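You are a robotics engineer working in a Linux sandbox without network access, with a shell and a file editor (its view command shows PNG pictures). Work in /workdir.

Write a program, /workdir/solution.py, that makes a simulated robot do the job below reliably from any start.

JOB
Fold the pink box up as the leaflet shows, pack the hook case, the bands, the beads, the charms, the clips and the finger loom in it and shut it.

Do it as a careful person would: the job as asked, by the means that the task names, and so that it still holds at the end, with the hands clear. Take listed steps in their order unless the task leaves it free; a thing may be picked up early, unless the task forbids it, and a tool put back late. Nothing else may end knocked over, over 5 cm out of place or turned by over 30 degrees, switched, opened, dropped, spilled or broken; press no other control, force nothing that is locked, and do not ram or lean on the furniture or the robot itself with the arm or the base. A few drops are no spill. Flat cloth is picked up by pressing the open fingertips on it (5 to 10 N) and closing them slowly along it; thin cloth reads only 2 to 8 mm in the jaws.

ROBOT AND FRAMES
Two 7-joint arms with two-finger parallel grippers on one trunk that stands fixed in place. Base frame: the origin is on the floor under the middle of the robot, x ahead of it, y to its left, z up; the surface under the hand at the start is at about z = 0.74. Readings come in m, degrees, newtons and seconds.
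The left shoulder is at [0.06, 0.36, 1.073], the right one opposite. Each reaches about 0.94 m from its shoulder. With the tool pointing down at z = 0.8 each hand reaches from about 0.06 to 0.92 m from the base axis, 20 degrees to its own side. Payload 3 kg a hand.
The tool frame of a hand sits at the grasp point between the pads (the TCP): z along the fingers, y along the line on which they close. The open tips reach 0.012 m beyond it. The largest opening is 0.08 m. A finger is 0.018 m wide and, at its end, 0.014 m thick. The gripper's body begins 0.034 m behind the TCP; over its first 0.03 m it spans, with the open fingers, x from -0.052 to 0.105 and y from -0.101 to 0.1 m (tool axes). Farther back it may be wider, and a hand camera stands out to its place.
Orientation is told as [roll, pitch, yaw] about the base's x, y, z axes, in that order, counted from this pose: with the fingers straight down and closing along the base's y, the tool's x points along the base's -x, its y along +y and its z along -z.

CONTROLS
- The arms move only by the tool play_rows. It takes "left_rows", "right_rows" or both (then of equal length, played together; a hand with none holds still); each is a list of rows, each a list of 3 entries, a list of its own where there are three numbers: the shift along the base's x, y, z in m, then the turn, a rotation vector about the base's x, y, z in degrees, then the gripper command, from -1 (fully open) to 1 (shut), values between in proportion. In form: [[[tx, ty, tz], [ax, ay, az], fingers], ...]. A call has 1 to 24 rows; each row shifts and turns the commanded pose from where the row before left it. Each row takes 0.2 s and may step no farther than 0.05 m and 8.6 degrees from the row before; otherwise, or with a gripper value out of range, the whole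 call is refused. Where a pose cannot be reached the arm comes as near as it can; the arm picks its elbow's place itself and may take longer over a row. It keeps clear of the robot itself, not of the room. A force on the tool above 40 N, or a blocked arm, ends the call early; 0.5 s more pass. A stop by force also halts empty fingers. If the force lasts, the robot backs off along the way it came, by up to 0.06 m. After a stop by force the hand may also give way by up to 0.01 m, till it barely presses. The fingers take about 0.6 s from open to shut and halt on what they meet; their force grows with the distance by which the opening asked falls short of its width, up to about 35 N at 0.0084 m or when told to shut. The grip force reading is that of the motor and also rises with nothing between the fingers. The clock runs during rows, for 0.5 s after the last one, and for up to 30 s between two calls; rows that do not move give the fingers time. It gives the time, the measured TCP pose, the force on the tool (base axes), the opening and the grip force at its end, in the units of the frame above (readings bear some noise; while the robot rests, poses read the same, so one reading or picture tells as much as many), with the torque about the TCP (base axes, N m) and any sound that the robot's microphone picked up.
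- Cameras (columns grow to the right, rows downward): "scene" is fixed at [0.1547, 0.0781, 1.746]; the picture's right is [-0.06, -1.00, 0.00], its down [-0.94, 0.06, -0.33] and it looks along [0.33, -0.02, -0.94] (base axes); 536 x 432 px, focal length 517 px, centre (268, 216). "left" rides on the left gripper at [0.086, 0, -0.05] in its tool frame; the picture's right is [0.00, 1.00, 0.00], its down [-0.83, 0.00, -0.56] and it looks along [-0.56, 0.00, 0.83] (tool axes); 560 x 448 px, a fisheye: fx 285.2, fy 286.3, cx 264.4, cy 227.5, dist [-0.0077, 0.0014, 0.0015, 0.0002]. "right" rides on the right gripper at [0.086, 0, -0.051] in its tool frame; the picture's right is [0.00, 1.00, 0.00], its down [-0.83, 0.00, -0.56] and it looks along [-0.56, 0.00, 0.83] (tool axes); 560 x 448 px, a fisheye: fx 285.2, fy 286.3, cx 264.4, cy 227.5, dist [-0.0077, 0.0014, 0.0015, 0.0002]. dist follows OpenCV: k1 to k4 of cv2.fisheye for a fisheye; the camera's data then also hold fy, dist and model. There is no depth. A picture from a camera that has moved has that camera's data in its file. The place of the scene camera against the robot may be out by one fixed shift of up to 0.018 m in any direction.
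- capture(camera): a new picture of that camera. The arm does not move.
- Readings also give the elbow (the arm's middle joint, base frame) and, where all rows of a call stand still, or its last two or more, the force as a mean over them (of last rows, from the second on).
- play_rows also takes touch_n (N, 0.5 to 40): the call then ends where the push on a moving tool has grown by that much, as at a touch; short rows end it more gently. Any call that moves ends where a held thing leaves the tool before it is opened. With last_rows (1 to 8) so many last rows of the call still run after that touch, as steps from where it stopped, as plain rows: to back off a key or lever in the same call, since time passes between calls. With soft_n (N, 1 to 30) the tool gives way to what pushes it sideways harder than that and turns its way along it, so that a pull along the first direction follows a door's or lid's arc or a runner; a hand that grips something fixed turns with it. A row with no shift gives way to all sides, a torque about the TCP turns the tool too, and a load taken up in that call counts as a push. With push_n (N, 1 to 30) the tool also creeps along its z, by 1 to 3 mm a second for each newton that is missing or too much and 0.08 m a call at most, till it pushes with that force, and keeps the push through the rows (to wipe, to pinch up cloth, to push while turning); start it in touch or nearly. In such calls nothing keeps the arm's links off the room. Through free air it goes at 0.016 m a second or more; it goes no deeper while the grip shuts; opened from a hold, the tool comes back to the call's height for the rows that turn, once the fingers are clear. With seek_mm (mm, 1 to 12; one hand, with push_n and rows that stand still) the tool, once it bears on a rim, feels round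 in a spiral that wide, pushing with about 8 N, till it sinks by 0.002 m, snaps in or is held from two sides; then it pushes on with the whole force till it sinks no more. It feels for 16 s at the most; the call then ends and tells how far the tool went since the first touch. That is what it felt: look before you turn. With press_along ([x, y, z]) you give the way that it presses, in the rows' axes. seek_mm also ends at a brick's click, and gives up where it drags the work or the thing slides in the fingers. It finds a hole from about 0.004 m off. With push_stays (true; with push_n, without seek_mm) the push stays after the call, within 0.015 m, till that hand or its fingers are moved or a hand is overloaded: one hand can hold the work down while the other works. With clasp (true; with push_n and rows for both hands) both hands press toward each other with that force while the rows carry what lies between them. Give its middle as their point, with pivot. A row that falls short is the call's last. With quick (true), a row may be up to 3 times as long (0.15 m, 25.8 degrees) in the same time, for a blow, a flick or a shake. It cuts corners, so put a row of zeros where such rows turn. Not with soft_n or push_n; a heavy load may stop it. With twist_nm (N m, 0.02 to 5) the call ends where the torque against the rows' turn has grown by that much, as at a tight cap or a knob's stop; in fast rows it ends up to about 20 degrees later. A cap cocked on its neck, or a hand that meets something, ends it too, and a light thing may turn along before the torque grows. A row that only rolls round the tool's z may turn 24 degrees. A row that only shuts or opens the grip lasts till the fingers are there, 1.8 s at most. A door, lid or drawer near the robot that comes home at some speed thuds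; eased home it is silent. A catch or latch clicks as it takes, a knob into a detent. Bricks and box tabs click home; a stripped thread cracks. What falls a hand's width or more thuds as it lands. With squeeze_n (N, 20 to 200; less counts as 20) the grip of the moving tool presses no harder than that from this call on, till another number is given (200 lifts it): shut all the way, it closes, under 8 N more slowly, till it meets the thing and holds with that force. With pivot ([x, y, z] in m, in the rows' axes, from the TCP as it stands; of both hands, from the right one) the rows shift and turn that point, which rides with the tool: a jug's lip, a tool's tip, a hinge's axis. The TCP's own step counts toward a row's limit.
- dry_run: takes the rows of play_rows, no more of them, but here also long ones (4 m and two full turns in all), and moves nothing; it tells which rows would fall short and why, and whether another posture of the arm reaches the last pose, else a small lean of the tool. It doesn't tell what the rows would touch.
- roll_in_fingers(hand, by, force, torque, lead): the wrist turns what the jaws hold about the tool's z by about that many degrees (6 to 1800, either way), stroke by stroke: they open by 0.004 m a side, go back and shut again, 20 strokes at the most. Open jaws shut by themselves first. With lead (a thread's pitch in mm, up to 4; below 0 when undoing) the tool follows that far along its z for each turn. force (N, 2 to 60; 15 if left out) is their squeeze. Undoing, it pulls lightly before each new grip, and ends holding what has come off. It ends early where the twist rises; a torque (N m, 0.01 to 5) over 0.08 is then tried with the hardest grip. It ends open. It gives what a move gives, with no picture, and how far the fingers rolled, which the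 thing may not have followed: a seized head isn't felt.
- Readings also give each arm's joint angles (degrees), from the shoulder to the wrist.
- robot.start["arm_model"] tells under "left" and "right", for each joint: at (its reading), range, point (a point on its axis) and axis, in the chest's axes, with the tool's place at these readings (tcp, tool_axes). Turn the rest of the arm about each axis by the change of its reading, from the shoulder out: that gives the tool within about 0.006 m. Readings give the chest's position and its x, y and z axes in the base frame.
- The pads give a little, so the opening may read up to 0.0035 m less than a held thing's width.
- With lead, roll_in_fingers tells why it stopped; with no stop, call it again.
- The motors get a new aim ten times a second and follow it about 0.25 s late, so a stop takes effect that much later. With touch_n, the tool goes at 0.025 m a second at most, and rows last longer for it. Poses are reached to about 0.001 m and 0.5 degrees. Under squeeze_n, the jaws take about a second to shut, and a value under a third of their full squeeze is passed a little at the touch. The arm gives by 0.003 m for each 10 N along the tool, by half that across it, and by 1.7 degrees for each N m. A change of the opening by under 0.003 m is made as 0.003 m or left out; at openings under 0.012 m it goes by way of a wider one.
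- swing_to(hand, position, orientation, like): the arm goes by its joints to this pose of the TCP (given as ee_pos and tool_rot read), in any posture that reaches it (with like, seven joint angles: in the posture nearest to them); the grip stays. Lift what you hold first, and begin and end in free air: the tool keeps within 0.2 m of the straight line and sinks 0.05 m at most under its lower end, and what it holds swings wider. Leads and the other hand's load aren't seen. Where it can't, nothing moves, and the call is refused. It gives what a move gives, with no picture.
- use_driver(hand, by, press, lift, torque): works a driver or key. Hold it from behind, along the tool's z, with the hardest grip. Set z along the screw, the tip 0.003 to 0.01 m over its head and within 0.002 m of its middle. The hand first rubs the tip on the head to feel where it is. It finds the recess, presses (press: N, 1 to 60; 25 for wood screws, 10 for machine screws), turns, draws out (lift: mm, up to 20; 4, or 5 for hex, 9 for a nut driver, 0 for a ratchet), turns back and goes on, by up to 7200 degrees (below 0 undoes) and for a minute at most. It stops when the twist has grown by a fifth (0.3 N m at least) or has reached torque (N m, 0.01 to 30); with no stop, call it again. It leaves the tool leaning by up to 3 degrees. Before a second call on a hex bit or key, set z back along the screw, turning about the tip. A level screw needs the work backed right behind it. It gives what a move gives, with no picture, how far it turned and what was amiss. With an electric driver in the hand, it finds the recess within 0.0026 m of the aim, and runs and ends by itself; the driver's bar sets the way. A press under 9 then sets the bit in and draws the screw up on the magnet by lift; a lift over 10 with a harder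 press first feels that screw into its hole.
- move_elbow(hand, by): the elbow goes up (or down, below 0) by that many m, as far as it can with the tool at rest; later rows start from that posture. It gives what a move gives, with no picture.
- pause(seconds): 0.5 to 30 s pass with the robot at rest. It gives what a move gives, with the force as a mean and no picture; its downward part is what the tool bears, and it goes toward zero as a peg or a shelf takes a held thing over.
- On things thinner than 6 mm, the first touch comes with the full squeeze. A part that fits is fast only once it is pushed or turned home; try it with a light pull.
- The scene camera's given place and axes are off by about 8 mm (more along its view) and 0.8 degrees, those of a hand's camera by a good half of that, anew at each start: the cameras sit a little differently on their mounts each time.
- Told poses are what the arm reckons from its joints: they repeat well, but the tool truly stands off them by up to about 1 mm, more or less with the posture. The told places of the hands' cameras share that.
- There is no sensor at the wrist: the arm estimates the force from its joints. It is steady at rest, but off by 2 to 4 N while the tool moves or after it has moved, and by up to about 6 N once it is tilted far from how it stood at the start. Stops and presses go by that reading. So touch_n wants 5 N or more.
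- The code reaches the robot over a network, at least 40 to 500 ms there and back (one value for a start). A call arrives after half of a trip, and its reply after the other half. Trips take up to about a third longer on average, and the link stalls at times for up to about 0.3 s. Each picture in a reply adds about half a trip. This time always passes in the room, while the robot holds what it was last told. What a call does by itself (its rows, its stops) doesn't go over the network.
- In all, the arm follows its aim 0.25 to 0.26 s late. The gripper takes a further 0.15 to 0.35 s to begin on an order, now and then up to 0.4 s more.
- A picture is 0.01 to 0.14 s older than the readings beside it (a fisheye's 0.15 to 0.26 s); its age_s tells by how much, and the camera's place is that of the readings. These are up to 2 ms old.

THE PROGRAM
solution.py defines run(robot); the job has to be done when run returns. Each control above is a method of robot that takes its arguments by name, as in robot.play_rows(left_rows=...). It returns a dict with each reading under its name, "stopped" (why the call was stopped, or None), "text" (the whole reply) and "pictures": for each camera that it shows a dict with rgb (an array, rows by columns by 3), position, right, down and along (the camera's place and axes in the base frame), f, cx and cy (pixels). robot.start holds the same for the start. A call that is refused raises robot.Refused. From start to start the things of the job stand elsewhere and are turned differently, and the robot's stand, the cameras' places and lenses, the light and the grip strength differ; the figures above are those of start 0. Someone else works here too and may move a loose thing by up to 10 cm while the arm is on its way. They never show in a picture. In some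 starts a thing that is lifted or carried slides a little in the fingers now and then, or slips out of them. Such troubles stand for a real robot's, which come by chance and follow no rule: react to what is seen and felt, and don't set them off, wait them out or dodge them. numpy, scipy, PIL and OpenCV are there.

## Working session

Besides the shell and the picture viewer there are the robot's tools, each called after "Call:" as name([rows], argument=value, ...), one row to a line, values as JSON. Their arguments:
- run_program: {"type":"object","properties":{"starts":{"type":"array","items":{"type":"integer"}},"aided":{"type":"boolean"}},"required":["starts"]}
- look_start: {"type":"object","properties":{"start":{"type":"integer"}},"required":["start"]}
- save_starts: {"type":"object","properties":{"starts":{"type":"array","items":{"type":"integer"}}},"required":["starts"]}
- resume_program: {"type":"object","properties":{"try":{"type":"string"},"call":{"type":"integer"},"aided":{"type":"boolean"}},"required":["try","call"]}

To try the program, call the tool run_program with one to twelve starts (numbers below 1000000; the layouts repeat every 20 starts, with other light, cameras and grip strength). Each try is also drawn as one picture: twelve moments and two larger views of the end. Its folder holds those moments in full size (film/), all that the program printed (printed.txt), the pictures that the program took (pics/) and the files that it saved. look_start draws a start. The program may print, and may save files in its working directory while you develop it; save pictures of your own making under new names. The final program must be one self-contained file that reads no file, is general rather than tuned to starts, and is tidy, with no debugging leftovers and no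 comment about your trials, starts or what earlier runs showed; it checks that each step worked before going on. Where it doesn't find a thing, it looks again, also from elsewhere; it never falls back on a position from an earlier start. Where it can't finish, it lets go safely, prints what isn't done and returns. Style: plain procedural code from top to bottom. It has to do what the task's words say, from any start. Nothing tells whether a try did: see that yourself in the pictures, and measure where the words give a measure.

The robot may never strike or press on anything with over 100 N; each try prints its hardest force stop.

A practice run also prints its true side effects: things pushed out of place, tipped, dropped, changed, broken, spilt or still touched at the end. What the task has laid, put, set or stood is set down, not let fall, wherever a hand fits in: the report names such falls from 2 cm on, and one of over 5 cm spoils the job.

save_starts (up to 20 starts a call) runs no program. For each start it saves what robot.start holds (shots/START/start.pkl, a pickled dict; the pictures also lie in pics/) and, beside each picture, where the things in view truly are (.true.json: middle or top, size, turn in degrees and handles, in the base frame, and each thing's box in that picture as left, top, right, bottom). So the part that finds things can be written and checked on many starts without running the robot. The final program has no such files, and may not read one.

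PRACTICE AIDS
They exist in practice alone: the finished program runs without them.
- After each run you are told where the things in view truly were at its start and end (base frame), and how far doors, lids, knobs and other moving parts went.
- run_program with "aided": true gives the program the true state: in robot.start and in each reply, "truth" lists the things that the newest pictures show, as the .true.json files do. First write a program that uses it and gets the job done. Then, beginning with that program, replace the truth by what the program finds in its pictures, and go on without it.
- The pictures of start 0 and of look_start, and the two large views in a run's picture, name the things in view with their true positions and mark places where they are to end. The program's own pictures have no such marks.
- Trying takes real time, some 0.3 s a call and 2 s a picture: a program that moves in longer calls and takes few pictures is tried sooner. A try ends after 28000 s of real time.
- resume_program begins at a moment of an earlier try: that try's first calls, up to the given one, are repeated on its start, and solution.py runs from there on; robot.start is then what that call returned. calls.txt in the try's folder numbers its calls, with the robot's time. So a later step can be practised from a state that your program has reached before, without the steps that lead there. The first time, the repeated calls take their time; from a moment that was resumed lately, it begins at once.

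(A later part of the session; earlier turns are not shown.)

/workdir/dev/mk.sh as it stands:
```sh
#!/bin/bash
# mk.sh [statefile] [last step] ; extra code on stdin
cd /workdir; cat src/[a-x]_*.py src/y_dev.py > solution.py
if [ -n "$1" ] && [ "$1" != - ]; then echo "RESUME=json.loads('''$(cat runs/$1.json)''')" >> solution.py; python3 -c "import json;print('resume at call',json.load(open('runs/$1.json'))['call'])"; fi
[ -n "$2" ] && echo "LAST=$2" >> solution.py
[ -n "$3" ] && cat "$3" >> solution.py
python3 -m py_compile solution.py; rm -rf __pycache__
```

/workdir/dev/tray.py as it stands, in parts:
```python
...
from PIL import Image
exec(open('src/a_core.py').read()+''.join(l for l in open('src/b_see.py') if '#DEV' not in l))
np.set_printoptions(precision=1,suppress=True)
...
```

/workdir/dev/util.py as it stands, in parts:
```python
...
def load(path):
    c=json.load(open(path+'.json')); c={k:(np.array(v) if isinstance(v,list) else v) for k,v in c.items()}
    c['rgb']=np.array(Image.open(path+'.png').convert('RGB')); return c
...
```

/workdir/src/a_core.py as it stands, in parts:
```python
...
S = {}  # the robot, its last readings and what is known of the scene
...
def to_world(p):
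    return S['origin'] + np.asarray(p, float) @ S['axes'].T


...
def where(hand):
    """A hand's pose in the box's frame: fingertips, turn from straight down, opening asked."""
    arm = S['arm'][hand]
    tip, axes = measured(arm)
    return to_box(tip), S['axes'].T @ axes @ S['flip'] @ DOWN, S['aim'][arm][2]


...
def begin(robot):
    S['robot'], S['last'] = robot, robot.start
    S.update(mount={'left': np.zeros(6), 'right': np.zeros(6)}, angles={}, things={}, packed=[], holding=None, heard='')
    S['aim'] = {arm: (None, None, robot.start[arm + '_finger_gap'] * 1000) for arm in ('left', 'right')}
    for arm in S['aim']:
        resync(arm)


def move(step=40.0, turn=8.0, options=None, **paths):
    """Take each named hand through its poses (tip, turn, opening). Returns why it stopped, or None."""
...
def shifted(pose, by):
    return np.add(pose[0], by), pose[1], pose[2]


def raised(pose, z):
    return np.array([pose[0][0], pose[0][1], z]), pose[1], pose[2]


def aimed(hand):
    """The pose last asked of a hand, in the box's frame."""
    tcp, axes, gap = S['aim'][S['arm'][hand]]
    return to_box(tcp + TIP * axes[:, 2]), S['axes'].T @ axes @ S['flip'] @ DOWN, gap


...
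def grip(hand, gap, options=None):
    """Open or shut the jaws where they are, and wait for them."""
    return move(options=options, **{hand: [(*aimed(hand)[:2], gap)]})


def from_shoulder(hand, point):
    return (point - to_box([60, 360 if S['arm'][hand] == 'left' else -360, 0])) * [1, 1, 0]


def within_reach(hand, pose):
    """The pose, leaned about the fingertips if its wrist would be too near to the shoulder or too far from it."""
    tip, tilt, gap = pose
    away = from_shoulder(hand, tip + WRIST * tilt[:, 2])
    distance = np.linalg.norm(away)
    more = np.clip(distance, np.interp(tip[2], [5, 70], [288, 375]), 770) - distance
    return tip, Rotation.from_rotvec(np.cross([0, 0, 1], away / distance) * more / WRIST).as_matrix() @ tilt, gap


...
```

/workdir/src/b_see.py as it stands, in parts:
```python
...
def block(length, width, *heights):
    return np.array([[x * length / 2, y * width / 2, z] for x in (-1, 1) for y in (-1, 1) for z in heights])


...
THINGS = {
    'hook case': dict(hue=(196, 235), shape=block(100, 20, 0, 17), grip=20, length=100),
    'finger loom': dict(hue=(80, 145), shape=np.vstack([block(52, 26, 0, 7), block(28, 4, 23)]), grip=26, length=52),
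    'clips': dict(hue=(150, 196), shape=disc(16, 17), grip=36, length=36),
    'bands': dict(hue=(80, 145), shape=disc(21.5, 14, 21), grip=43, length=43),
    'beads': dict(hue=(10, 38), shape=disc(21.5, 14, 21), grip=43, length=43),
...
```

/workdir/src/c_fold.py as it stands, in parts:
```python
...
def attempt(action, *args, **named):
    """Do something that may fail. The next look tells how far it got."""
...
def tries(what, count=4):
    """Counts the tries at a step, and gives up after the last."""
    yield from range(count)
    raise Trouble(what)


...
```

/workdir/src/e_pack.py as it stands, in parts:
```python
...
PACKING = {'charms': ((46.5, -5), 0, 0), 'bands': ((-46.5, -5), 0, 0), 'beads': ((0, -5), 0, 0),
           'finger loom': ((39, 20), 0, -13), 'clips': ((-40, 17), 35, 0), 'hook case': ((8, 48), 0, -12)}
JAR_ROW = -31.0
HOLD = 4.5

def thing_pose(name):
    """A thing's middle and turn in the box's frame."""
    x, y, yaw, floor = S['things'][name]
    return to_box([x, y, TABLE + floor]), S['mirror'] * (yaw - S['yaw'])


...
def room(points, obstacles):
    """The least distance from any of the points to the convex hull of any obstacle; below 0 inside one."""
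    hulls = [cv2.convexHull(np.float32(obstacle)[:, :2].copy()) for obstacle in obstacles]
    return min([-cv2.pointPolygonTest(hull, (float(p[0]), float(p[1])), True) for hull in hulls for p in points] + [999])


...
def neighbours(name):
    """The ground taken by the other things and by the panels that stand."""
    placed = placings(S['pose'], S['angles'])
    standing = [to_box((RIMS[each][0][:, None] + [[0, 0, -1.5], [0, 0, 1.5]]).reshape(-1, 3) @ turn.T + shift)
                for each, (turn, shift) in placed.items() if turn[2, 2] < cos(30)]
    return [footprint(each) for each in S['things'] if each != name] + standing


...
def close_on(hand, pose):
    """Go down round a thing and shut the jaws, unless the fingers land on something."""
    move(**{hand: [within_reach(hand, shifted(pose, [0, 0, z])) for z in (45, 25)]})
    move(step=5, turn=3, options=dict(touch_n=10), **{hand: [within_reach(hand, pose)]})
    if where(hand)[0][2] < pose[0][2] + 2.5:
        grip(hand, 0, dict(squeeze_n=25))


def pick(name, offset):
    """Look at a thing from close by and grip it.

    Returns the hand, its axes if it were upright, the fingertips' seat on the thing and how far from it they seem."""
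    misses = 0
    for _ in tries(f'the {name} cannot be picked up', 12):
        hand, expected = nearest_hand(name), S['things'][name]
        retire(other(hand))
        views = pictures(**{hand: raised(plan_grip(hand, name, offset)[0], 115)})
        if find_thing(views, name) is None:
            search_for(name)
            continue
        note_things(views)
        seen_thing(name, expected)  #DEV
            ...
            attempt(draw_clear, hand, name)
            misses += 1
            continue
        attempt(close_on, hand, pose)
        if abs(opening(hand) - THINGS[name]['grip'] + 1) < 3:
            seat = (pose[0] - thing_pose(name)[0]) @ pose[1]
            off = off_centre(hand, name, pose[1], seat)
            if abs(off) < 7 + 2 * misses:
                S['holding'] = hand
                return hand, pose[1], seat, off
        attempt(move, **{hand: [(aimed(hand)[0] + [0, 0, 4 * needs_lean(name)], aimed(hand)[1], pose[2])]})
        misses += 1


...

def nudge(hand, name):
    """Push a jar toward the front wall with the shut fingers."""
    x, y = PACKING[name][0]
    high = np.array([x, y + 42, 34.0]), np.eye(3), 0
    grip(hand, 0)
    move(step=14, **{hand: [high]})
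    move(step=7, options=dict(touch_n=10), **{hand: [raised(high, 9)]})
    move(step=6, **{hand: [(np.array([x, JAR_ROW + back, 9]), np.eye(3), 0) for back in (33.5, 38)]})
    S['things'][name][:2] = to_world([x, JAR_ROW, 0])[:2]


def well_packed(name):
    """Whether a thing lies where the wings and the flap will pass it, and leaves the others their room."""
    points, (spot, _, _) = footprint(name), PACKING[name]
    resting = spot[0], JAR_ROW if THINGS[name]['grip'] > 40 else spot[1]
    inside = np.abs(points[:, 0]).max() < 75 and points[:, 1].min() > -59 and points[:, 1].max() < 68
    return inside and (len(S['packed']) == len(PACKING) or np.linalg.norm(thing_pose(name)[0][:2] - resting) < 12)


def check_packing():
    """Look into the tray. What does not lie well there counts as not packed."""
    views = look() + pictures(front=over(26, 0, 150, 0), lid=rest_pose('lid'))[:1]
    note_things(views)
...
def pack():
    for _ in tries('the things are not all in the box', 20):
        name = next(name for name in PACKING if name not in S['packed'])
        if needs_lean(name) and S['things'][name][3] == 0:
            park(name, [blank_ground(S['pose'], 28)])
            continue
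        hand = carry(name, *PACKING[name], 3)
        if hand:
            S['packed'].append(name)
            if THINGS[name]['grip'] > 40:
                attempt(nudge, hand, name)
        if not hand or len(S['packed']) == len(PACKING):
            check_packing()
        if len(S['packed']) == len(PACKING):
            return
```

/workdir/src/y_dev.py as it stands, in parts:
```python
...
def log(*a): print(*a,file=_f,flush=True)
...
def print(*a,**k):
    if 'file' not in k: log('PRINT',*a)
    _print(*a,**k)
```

```bash
cd /workdir; cat src/c_fold.py src/f_shut.py; ls runs | tail -15
```

```text
# ---------------------------------------------------------------- folding

# at: the crease; way: outward from it; roll, lean: the folding hand's; pin: the other hand's x, y and lean
FAR_SIDE = dict(name='far side', at=(81.4, 0), way=0, width=47.1, hand='front', roll=0, lean=24, pin=(-55, 0, -25))
NEAR_SIDE = dict(name='near side', at=(-81.4, 0), way=180, width=47.1, hand='lid', roll=180, lean=15, pin=(35, 0, 22))
FAR_WING = dict(name='far wing', at=(77.2, 198), way=0, width=38.6, hand='lid', roll=0, lean=24, pin=(-55, 198, -25))
NEAR_WING = dict(name='near wing', at=(-77.2, 198), way=180, width=38.6, hand='lid', roll=180, lean=18, pin=(45, 172, 22))
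FRONT = dict(name='front wall', at=(0, -71.6), way=-90, width=99.7, hand='front', roll=180, lean=12)
FLAP = dict(name='flap', at=(0, 251.6), way=90, width=38.1, hand='lid', roll=180, lean=28)
STRIDE = 20.0


def panel_pose(panel, contact, corner, tilt):
    """The pose that brings a point of the fingers to a point given from the panel's crease (x outward)."""
    way = Rz(panel['way'])
    tip = np.array([*panel['at'], 1.5]) + way @ (np.asarray(contact) - tilt @ np.asarray(corner))
    return tip, way @ tilt @ Rz(panel['roll']), STRIDE


def edge_pose(panel, angle, lean, roll, yaw, finger, depth, squeeze):
    """One finger's outer corner on the upper rim of the panel's edge, depth mm above the finger's end."""
    across = finger * (STRIDE / 2 + 14)
    contact = Ry(-angle) @ [panel['width'] - squeeze, across, 1.5]
    return panel_pose(panel, contact, [-9, across, depth], Ry(lean) @ Rx(roll) @ Rz(yaw))


def push_pose(panel, angle, lean, depth=9.0, squeeze=0.0):
    """Both fingers against the outside of the panel when it stands at that angle."""
    if angle + lean < 90:
        contact, corner = [panel['width'] - squeeze, 0, -1.5], [-9, 0, depth]
    else:
        contact, corner = [panel['width'] - depth, 0, -1.5 - 18 * max(sin(angle + lean - 180), 0)], [-9, 0, 0]
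    return panel_pose(panel, Ry(-angle) @ contact, corner, Ry(lean))


def sweep(first, last, each=8.0):
    return np.linspace(first, last, int(abs(last - first) / each) + 2)


def catch_edge(panel, deeper):
    """Get the fingers below a flat panel's edge: one drags the edge up, the other steps down beside it."""
    hand, out = panel['hand'], Rz(panel['way'])[:, 0]
    up = np.degrees(7.0 / panel['width'])
    lean = -max(up, 6)
    start = edge_pose(panel, 0, -5, -1, 6, 1, 4, -5)
    travel(**{hand: shifted(start, [0, 0, 7])})
    free = force(hand)[2]
    move(step=2.5, **{hand: [start]})
    sink = [0, 0, max(force(hand)[2] - free - 3, 0) / 2 - np.clip(where(hand)[0][2] - 0.6, 0, 3) - deeper]
    move(**{hand: [shifted(start, sink)]})
    free, squeeze = force(hand) @ out, 7.0
    for _ in range(4):
        move(step=3, **{hand: [shifted(edge_pose(panel, 0, -5, -1, 6, 1, 4, squeeze), sink)]})
        push = force(hand) @ out - free
        if push > 10:
            break
        squeeze += (13 - push) / 2
    lift = 0.0
    for _ in range(3):
        move(step=2, turn=3, **{hand: [shifted(edge_pose(panel, up, lean, -1, 6, 1, 4, squeeze), [0, 0, lift])]})
        off = where(hand)[0] - edge_pose(panel, up, lean, -1, 6, 1, 4, 0)[0]
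        push = force(hand) @ out - free
        if push < 2.5:
            return None
        if push > 9 and off[2] > -0.5:
            break
        squeeze += max(12 - push, 0) / 2
        lift += max(0.7 - off[2], 0)
    found = dict(panel, at=tuple(panel['at'] + (off @ out) * out[:2]))
    squeeze += off @ out
    roll = np.degrees((5.3 + off[2]) / (STRIDE + 28))
    steps = [edge_pose(found, up, lean, roll, 6, 1, 4, squeeze), edge_pose(found, up, lean, roll, 0, 1, 4, squeeze),
             edge_pose(found, up, lean, roll, -6, -1, 10.1 + off[2], squeeze),
             edge_pose(found, up * 1.6, 0, 0, -6, -1, 10.1 + off[2], squeeze), push_pose(found, up * 2.4, 5, 7, squeeze)]
    move(step=2.5, turn=4, **{hand: [shifted(pose, [0, 0, lift]) for pose in steps]})
    return found if force(hand) @ out - free > 4 else None


def raise_edge(panel, angle):
    """Bring a flat panel up to that angle, the hand leaning out more as it goes. Notes where the card has slid."""
    hand, lean = panel['hand'], panel['lean']
    for deeper in (0, 1):
        found = catch_edge(panel, deeper)
        if found:
            first = np.degrees(21 / panel['width'])
            move(step=7, **{hand: [push_pose(found, a, np.interp(a, [30, 100], [5, lean]), 7, 3)
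                                   for a in sweep(first, angle)]})
            resync(S['arm'][hand])
            return found
        move(step=6, **{hand: [shifted(aimed(hand), Rz(panel['way']) @ [20, 0, 0])]})
    raise Trouble(f"the {panel['name']} would not come up from the table")


def ease_off(panels, angle, leans):
    """Let the panels spring back under the fingers."""
    back = sweep(angle, 0.45 * angle, 14)
    move(step=14, **{p['hand']: [push_pose(p, a, lean, 9, -3) for a in back] + [push_pose(p, back[-1], lean, 9, -14)]
                     for p, lean in zip(panels, leans)})


def pin_beside(panel):
    """Pin the card next to a side or a wing with the hand that is not to fold it."""
    x, y, lean = panel['pin']
    retire(panel['hand'])
    hold_down(other(panel['hand']), x, y, Ry(lean))


def start_side(panel):
    pin_beside(panel)
    raise_edge(panel, 105)
    ease_off([panel], 105, [panel['lean']])


def squeeze_sides(angle):
    """Bend both sides well past upright, each hand backing the other."""
    travel(**{p['hand']: push_pose(p, 45, 0, 9, -10) for p in (FAR_SIDE, NEAR_SIDE)})
    move(step=7, **{p['hand']: [push_pose(p, a, np.interp(a, [75, 120], [0, lean])) for a in sweep(45, angle)]
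                    for p, lean in ((FAR_SIDE, 30), (NEAR_SIDE, 16))})
    wait(6)
    ease_off([FAR_SIDE, NEAR_SIDE], angle, [30, 16])


def straighten_sides():
    sides = FAR_SIDE, NEAR_SIDE
    travel(**{p['hand']: push_pose(p, 70, 12, 9, -8) for p in sides})
    move(step=6, **{p['hand']: [push_pose(p, a, 12) for a in (72, 83, 95, 95)] + [push_pose(p, 72, 12)] for p in sides})


def ear_pose(side, end, angle, reach=41.0, gap=30.0):
    """The outer fingertip low against the outside of an ear that is folded in by that angle."""
    along = np.array([-side * sin(angle), end * cos(angle), 0])
    outward = np.array([side * cos(angle), end * sin(angle), 0])
    clear = 1.5 + np.abs(outward) @ [7, 9, 0]
    finger = np.array([side * 84.0, end * 68.4, np.interp(angle, [0, 90], [9, 16])]) + reach * along + clear * outward
    tilt = Ry(side * np.interp(angle, [70, 120, 160], [11, 0, -9]))
    return finger - tilt @ [side * (gap / 2 + 7), 0, 0], tilt @ Rz(-end * 90), gap


def fold_ears(end, sides, angle):
    """Fold ears at the front (end -1) or the back (end 1) while the other hand pins the card."""
    hand = 'front' if end < 0 else 'lid'
    hold_down(other(hand), 0, -end * 150, Rx(end * 10) @ Rz(end * 90), 22)
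    for side in sides:
        travel(**{hand: ear_pose(side, end, -20)})
        move(step=12, **{hand: [ear_pose(side, end, a) for a in sweep(-20, angle, 12)]})
        wait(2.5)
        move(step=16, **{hand: [ear_pose(side, end, a) for a in sweep(angle, 0.4 * angle, 18)]})


def wall_top(front):
    """Where the front wall's upper crease is (y, z) when the wall stands at that angle."""
    return -71.6 - 47.2 * cos(front), 1.5 + 47.2 * sin(front)


def over_pose(found, front, total, lean):
    """Both fingers on the inner wall, a little above the wall's top."""
    y, z = wall_top(front)
    rest = dict(found, at=(0, y + found['at'][1] + 71.6), width=51.2)
    return shifted(push_pose(rest, total, lean, 20), [0, 0, z - 1.5])


def raise_front():
    """Raise the front wall and bend its top over the ears."""
    hold_down('lid', 0, 30, Rx(-8) @ Rz(-90), 24, 40)
    found = raise_edge(FRONT, 80)
    move(step=7, front=[over_pose(found, 78, 78, 15)])
    move(step=7, front=[over_pose(found, np.interp(a, [78, 110], [78, 90]), a, np.interp(a, [78, 130, 165], [15, 25, 15]))
                        for a in sweep(85, 166)])
    wait(2)
    move(step=12, front=[over_pose(found, *at, 20) for at in ((78, 140), (66, 116), (54, 92), (42, 75))])


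def roll_pose(hinge, angle, reach, lean, gap):
    """Jaws across the front wall, the inner fingertip on a panel that points at that angle from its hinge (y, z)."""
    along, outward = np.array([0, -cos(angle), sin(angle)]), np.array([0, -sin(angle), -cos(angle)])
    across = Rx(lean)[:, 1]
    pad = np.array([0, *hinge]) + reach * along + (1.5 + max(-14 * across @ outward, 0)) * outward
    return pad - gap / 2 * across, Rx(lean), gap


def clamp_pose(z, lean, gap):
    """The outer fingertip against the upright front wall, the inner one at height z."""
    across = Rx(lean)[:, 1]
    return np.array([0, -73.5, z - gap * across[2]]) + gap / 2 * across, Rx(lean), gap


def rock_home():
    """Bear down on the pinched wall and rock the hand, so that the pads walk the tabs down into their slots."""
    free = force('front')[2]

    def bearing(newtons):
        return shifted(aimed('front'), [0, 0, (force('front')[2] - free - newtons) / 2.8])

    for angle in (0, 4, 6, 6, 7, 7, 7, 7):
        tip, tilt, _ = bearing(24)
        move(step=2, turn=2, front=[(tip, Ry(a) @ tilt, 0) for a in (angle, -angle, 0)])
        if 'click' in S['heard']:
            break
    move(step=3, front=[bearing(0)])


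def roll_front():
    """Sweep the inner wall down over the front ears, pressing close to its crease, and pinch it upright."""
    hold_down('lid', 0, 165, Rx(-8) @ Rz(-90), 14)
    front = S['angles']['front wall']
    total = front + S['angles']['wall top'] + S['angles'].get('inner wall', 0)
    path = [roll_pose(wall_top(wall), a, np.interp(a, [100, 160], [35, 24]), 30, 43)
            for wall, a in np.linspace((front - 4, total - 3), (87.5, 160), 12)]
    travel(front=shifted(path[0], [0, -10, 0]), z=110)
    move(step=7, front=path)
    move(step=2, turn=2, front=[roll_pose(wall_top(90), *at, 43) for at in ((168, 24, 30), (176, 26, 30), (184, 29, 30), (192, 32, 28))]
         + [clamp_pose(36, 14, 40), clamp_pose(31, 8, 39)])
    wait(2)
    move(step=2, front=[clamp_pose(*at) for at in ((24, 2, 38), (16, 0, 34), (10, 0, 30))])
    for z, squeeze in (9.5, 20), (12, 30), (12, 35):
        resync(S['arm']['front'])
        move(step=1.5, front=[clamp_pose(z, 0, gap) for gap in (25, 20, 15)])
        move(step=1, options=dict(squeeze_n=squeeze), front=[(*clamp_pose(z, 0, 10)[:2], 0)])
        grip('front', 0)
        if opening('front') < 11:
            rock_home()
        grip('front', max(opening('front') + 8, 25))
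        if 'click' in S['heard']:
            break


def lock_front():
    """Press on the wall's top, so that the tabs click into their slots."""
    top = np.array([0, -65, 56.0]), Rz(90), 60
    travel(front=top)
    move(step=3, options=dict(touch_n=28), front=[raised(top, 38)])


def attempt(action, *args, **named):
    """Do something that may fail. The next look tells how far it got."""
    try:
        return action(*args, **named)
    except Trouble as trouble:
        print(f'Trying again: {trouble}.')
        move(step=3.5, **{hand: [shifted(aimed(hand), [0, 0, 15])] for hand in S['arm']})
        return None


def tries(what, count=4):
    """Counts the tries at a step, and gives up after the last."""
    yield from range(count)
    raise Trouble(what)


def fold_sides():
    for panel in (FAR_SIDE, NEAR_SIDE):
        for _ in tries(f"the {panel['name']} is not raised"):
            if np.any(np.abs(S['pose'] - S['place']) > [25, 30, 8]):
                place_blank()
            clear_way()
            attempt(start_side, panel)
            look('far side', 'near side')
            if S['angles'][panel['name']] > 35:
                break
    for again in tries('the sides do not stay up'):
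        attempt(squeeze_sides, 153 + 4 * again)
        S['angles'].update({'far side': 87, 'near side': 87})
        look('far side', 'near side')
        if min(S['angles']['far side'], S['angles']['near side']) > 78:
            break


def fold_all_ears():
    for end, name, angle in ((1, ' back ear', 162), (-1, ' front ear', 146)):
        ears = {1: 'far' + name, -1: 'near' + name}
        left = list(ears)
        for again in tries(f'a{name} is not folded in'):
            attempt(fold_ears, end, left, angle + 4 * again)
            look('far side', 'near side', *ears.values())
            left = [side for side in ears if S['angles'][ears[side]] < 74]
            if not left:
                break
    for _ in tries('the sides are not upright'):
        attempt(straighten_sides)
        look('far side', 'near side')
        if min(S['angles']['far side'], S['angles']['near side']) > 81:
            break


def fold_front():
    for _ in tries('the front wall is not raised'):
        clear_way()
        attempt(raise_front)
        S['angles'].update({'front wall': 50, 'wall top': 31})
        look('front wall', 'wall top')
        if S['angles']['front wall'] > 35 and S['angles']['wall top'] > 12:
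            break
    S['heard'] = ''
    for _ in tries('the tabs have not clicked home'):
        attempt(roll_front)
        attempt(lock_front)
        if 'click' in S['heard']:
            break
        S['angles'].update({'front wall': 53, 'wall top': 53, 'inner wall': 58})
        look('inner wall', 'wall top', 'front wall')
    S['angles'].update({name: 90 for name in PANELS if 'front' in name or 'side' in name}, **{'wall top': 88, 'inner wall': 92})
    look('far back ear', 'near back ear')


# ---------------------------------------------------------------- shutting

def slide_tray(goal):
    """Take the tray by its front wall to that pose."""
    travel(front=(np.array([0, -68.0, 33]), np.eye(3), 34))
    grip('front', 0, dict(squeeze_n=20))
    held = aimed('front')
    S['pose'] = goal.copy()
    set_frame(*goal, S['mirror'])
    move(step=20, turn=3, front=[held])
    grip('front', 34)


def crease_wing(panel, height):
    """Bend a wing right over, down to that height above the lid, so that it comes to rest just past upright."""
    pin_beside(panel)
    hand, lean = panel['hand'], panel['lean']
    if S['angles'].get(panel['name'], 0) < 25:
        panel = raise_edge(panel, 100)
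    else:
        first = S['angles'][panel['name']] - 15
        travel(**{hand: push_pose(panel, first, lean, 7, -8)})
        move(step=7, **{hand: [push_pose(panel, a, lean, 7, 3) for a in sweep(first, 100)]})
    flat = panel_pose(panel, [-17, 0, height], [9, 0, 0], Ry(lean))
    move(step=7, **{hand: [push_pose(panel, a, lean, 7, 3) for a in sweep(100, 140)] + [shifted(flat, [0, 0, 5]), flat]})
    wait(2.5)
    move(step=10, **{hand: [shifted(flat, [0, 0, 8])] + [push_pose(panel, a, lean, 7) for a in sweep(135, 80, 14)]})


def crease_flap():
    """Bend the flap no farther than upright, so that it will spring against the front wall and hold the lid."""
    retire('lid')
    hold_down('front', 0, 145, Rx(18) @ Rz(90), 28)
    ease_off([raise_edge(FLAP, 92)], 92, [FLAP['lean']])


def fold_lid_edges():
    goal = np.array([working_distance(440, 145, 102), -115 * S['mirror'], 0])
    for _ in tries('the tray cannot be slid into place'):
        if clear_way(goal):
            look()
        attempt(slide_tray, goal)
        look()
        if np.all(np.abs(S['pose'] - goal) < [20, 20, 8]):
            break
    for panel, height in (FAR_WING, 5.5), (NEAR_WING, 5):
        for again in tries(f"the {panel['name']} does not stay upright"):
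            clear_way()
            attempt(crease_wing, panel, max(height - 2 * again, 0))
            S['angles'][panel['name']] = 90
            look(panel['name'])
            if S['angles'][panel['name']] > 86:
                break
    for _ in tries('the flap is not folded'):
        clear_way()
        attempt(crease_flap)
        S['angles']['flap'] = 44
        look('flap')
        if S['angles']['flap'] > 30:
            break


def on_lid(total, along, out=0.0):
    """A point on the lid's outside, when the lid stands at that angle to the table and the back wall has gone first."""
    return np.array([0, 71.6, 1.5]) + Rx(min(0.87 * total, 90)) @ [0, 46.8, 0] + Rx(total) @ [0, along, -out]


def flap_pose(total, flap, lean=30):
    """Both fingers behind the flap, which stands at that angle to the lid."""
    _, y, z = on_lid(total, 133.2)
    tip, tilt, _ = push_pose(dict(FLAP, at=(0, y)), total + flap, lean, np.interp(total + flap, [45, 62], [12, 22]))
    return tip + [0, 0, z - 1.5], tilt, 50


def lid_pose(total, along, lean):
    """Open jaws, their one finger on the lid's outside and the other behind it."""
    out = 1.5 + 14 * max(sin(total + lean - 180), 0) + (133.2 - along) * max(-cos(total + lean), 0) * (total + lean < 90)
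    return on_lid(total, along, out) + Rx(-lean) @ [0, 54, 0], Rx(-lean), 80


def straddle_pose(total):
    """Open jaws, one finger behind the back wall and the other on top of the lid."""
    back, hinge, along = np.array([0, 74.5, 42.0]), on_lid(total, 0, 1.5), Rx(total)[:, 1]
    ahead = (back - hinge) @ along
    top = hinge + along * (ahead + np.sqrt(ahead ** 2 + 80 ** 2 - (back - hinge) @ (back - hinge)))
    return (back + top) / 2, Rx(-np.degrees(np.arcsin((top - back)[2] / 80))), 80


def tuck_pose(total, flap, lean=30, reach=30.0):
    """Both fingertips on the outside of the flap, that far from its crease."""
    out = 1.5 + (FLAP['width'] - reach) * np.tan(np.radians(max(270 - lean - total - flap, 0)))
    corner = on_lid(total, 133.2) + [0, 5, 0] + Rx(total + flap) @ [0, reach, -out]
    return corner - Rx(lean) @ [0, 9, 0], Rx(lean) @ Rz(90), 50


def hold_tray():
    top = np.array([0, -73, 58.0]), Rx(35) @ Rz(90), 60
    travel(front=top)
    move(step=3, front=[raised(top, 42)])


def raise_back():
    """Lift the lid by its flap until the back wall stands, and let it spring back part of the way."""
    hold_tray()
    travel(lid=shifted(flap_pose(0, 40), [0, 12, 0]))
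    move(step=5, lid=[flap_pose(0, 45), flap_pose(2, 62)])
    move(step=14, lid=[flap_pose(t, 62) for t in sweep(2, 108)])
    wait(2)
    move(step=14, lid=[flap_pose(t, np.interp(t, [45, 105], [45, 60])) for t in sweep(108, 40)])
    move(step=20, lid=[shifted(aimed('lid'), [0, 25, 0])])


def lower_lid():
    """Bring the lid over the tray, until the hand that holds the tray has to make way for it."""
    first = lid_pose(30, 118, 40)
    move(step=20, lid=[shifted(first, [0, 25, 25]), first])
    move(step=14, lid=[lid_pose(t, 118, 38) for t in sweep(30, 117)])
    move(step=10, lid=[lid_pose(120, 88, 40), lid_pose(134, 88, 45)])
    move(step=5, front=[raised(aimed('front'), 56)])
    away = shifted(aimed('front'), [0, -10, 8])
    move(step=14, front=[away, shifted(away, [0, -55, 5]), shifted(away, [0, -80, 50])],
         lid=[lid_pose(134, 88, 45), straddle_pose(142), straddle_pose(150)])


def tuck_flap(farther):
    """Push the flap in behind the front wall while the lid goes down, and press the lid home. Tells if it went."""
    move(step=20, front=[shifted(tuck_pose(150, 30), [0, -6, z]) for z in (30, 12)])
    resync(S['arm']['front'])
    for total, flap in (150, 45), (150, 58), (151, 72), (153, 86), (155, 96), (158, 98), (161, 98), (162, 98):
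        move(step=4, front=[shifted(tuck_pose(total, flap), [0, farther, 0])], lid=[straddle_pose(total - 1)])
    blocked = move(step=3, options=dict(touch_n=12), lid=[straddle_pose(165), straddle_pose(169)])
    move(step=4, front=[shifted(aimed('front'), [0, -16, 5]), shifted(aimed('front'), [0, -60, 15])])
    blocked = blocked or move(step=4, options=dict(touch_n=20), lid=[straddle_pose(t) for t in (173, 177, 182)])
    return not blocked or where('lid')[0][2] < straddle_pose(174)[0][2]


def close_lid():
    lower_lid()
    for again in tries('the flap does not go in behind the front wall'):
        move(step=4, lid=[straddle_pose(150)])
        if tuck_flap(1.5 * again):
            break
    wait(3)
    move(step=3, lid=[shifted(aimed('lid'), [0, 4, 20])])


def is_shut():
    """Look at the box from both ends and from the side, where a gaping lid shows best."""
    views = pictures(front=over(0, -150, 190, 90), lid=over(0, 200, 190, -90))
    views += pictures(front=over(-110, -20, 130, 0), lid=rest_pose('lid'))[:1]
    S['angles'].update({'back wall': 87, 'lid': 93, 'flap': 86})
    pose = fit_box(views, S['pose'], S['angles'], reaches=(12, 6, 3))[0]
    _, angles, share = fit_box(views, pose, S['angles'], ['lid'], (5, 2))
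    seen(pose, angles, share, ['lid'])  #DEV
    return share > 0.5 and abs(angles['lid'] - 93) < 6


def shut():
    for _ in tries('the back wall is not raised'):
        attempt(raise_back)
        angle = search_angle([photograph(S['arm']['front'])], S['pose'], S['angles'], 'back wall', SWINGS['wall'])
        log('BACK', angle)  #DEV
        if angle > 22:
            break
        look('flap')
    for _ in tries('the lid does not stay shut', 3):
        attempt(close_lid)
        if is_shut():
            return
        S['angles'].update({'back wall': 52, 'lid': 48, 'flap': 60})
        look('lid', 'back wall', 'flap')
        hold_tray()
091_start359
091_start379
092_start400
092_start401
092_start402
092_start403
092_start404
092_start405
092_start406
092_start407
092_start408
092_start409
093_start407
093_start408
094_start19
```

```bash
cd /workdir; cp -r src dev/src_v1; python3 - <<'P'
import re
p='src/e_pack.py'; s=open(p).read()
old=s[s.index('def nudge(hand, name):'):s.index('def well_packed')]
new='''def nudge(hand, name):
    """Push a jar that stands short of its row toward the front wall, if the shut fingers have room behind it."""
    x, y, _ = thing_pose(name)[0]
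    high = np.array([x, y + 42, 34.0]), np.eye(3), 0
    if y < JAR_ROW + 3 or room(high[0] + block(18, 28, 0), neighbours(name)) < 1:
        return
    log('NUDGE', name, x, y)  #DEV
    grip(hand, 0)
    move(step=14, **{hand: [high]})
    if not move(step=7, options=dict(touch_n=10), **{hand: [raised(high, 9)]}):
        move(step=6, **{hand: [(np.array([x, JAR_ROW + back, 9]), np.eye(3), 0) for back in (33.5, 38)]})
        S['things'][name][:2] = to_world([x, JAR_ROW, 0])[:2]
    move(step=14, **{hand: [raised(aimed(hand), 34)]})


def line_up_jars(hand):
    for name in JARS:
        if name in S['packed']:
            attempt(nudge, hand, name)


'''
s=s.replace(old,new)
s=s.replace("JAR_ROW = -31.0\n","JARS = 'charms', 'bands', 'beads'\nJAR_ROW = -31.0\n")
s=s.replace("resting = spot[0], JAR_ROW if THINGS[name]['grip'] > 40 else spot[1]","resting = spot[0], JAR_ROW if name in JARS else spot[1]")
s=s.replace("""            if THINGS[name]['grip'] > 40:
                attempt(nudge, hand, name)
        if not hand or len(S['packed']) == len(PACKING):
            check_packing()
        if len(S['packed']) == len(PACKING):
            return
""","""            line_up_jars(hand)
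        if not hand or len(S['packed']) in (len(JARS), len(PACKING)):
            check_packing()
            if len(S['packed']) == len(PACKING):
                return
            line_up_jars('front')
""")
s=s.replace('''    """Go down round a thing and shut the jaws, unless the fingers land on something."""
    move(**{hand: [within_reach(hand, shifted(pose, [0, 0, z])) for z in (45, 25)]})
    move(step=5, turn=3, options=dict(touch_n=10), **{hand: [within_reach(hand, pose)]})
    if where(hand)[0][2] < pose[0][2] + 2.5:
        grip(hand, 0, dict(squeeze_n=25))
''','''    """Go down round a thing and shut the jaws, unless the fingers land on something or the arm needs more room."""
    move(**{hand: [within_reach(hand, shifted(pose, [0, 0, z])) for z in (45, 25)]})
    stop = move(step=5, turn=3, options=dict(touch_n=10), **{hand: [within_reach(hand, pose)]})
    if where(hand)[0][2] < pose[0][2] + 2.5:
        grip(hand, 0, dict(squeeze_n=25))
    elif stop == 'out of reach':
        S['arm room'] = min(S['arm room'] + 20, 60)
''')
s=s.replace('''    misses = 0
    for _ in tries(f'the {name} cannot be picked up', 12):''','''    misses = S['arm room'] = 0
    for _ in tries(f'the {name} cannot be picked up', 12):''')
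open(p,'w').write(s)
p='src/a_core.py'; s=open(p).read()
s=s.replace("""    more = np.clip(distance, np.interp(tip[2], [5, 70], [288, 375]), 770) - distance
""","""    nearest = np.interp(np.linalg.norm(from_shoulder(hand, tip)), [235, 270], [318, 288]) + S['arm room']
    more = np.clip(distance, np.interp(tip[2], [5, 70], [nearest, 375]), 770) - distance
""")
s=s.replace("""    S['aim'] = {arm: (None""","""    S['arm room'] = 0
    S['aim'] = {arm: (None""")
open(p,'w').write(s)
P
grep -n "THING\|out of reach" runs/094_start19/log.txt | cut -c1-220 | head -20; python3 - <<'P'
import json,glob
import numpy as np
for n in range(20):
    f=glob.glob(f'/workdir/shots/{n}/pics/*scene*.true.json')
    if not f: continue
    T={}
    for g in glob.glob(f'/workdir/shots/{n}/pics/*.true.json'):
        d=json.load(open(g))
        for t in (d if isinstance(d,list) else d.get('things',d.get('truth',[]))): T[t['name']]=t
    out=[]
    for k,t in T.items():
        if k.startswith('pink') or 'centre' not in t: continue
        x,y=np.array(t['centre'][:2])*1000
        d=np.hypot(x-60,abs(y)-360)
        if d<320: out.append(f"{k}({x:.0f},{y:.0f}) d={d:.0f}")
    print(n,out)
P
```

```text
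0 []
1 []
2 ['bands(314,225) d=288', 'clips(367,-353) d=307']
3 []
4 []
5 []
6 ['finger loom(352,-252) d=311']
7 ['bands(278,280) d=232', 'charms(366,335) d=307', 'clips(280,-238) d=252', 'finger loom(356,-253) d=315']
8 []
9 ['bands(357,463) d=314']
10 ['beads(299,435) d=250']
11 []
12 []
13 ['hook case(366,-398) d=308']
14 []
15 ['beads(294,354) d=234', 'charms(260,234) d=236', 'clips(291,-231) d=265']
16 ['bands(323,355) d=263', 'finger loom(371,-287) d=319']
17 []
18 ['hook case(342,-243) d=305', 'bands(305,217) d=284', 'clips(266,-317) d=210', 'finger loom(348,-395) d=290']
19 ['bands(353,449) d=306', 'clips(292,-154) d=310', 'finger loom(314,-269) d=270']
```

```bash
cd /workdir; python3 - <<'P'
p='src/e_pack.py'; s=open(p).read()
s=s.replace("misses = S['arm room'] = 0","misses = 0").replace("S['arm room']","S['leeway']")
s=s.replace("                S['holding'] = hand\n","                S.update(holding=hand, leeway=0)\n")
open(p,'w').write(s)
p='src/a_core.py'; s=open(p).read()
s=s.replace("    S['arm room'] = 0\n","").replace("S['arm room']","S['leeway']")
s=s.replace("""    S['robot'], S['last'] = robot, robot.start
    S.update(mount={'left': np.zeros(6), 'right': np.zeros(6)}, angles={}, things={}, packed=[], holding=None, heard='')
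""","""    S.update(robot=robot, last=robot.start, mount={'left': np.zeros(6), 'right': np.zeros(6)})
    S.update(angles={}, things={}, packed=[], holding=None, heard='', leeway=0)
""")
open(p,'w').write(s)
P
grep -n "leeway" src/*; dev/mk.sh -
```

```text
src/a_core.py:94:    S.update(angles={}, things={}, packed=[], holding=None, heard='', leeway=0)
src/a_core.py:180:    nearest = np.interp(np.linalg.norm(from_shoulder(hand, tip)), [235, 270], [318, 288]) + S['leeway']
src/e_pack.py:117:        S['leeway'] = min(S['leeway'] + 20, 60)
src/e_pack.py:146:                S.update(holding=hand, leeway=0)
```

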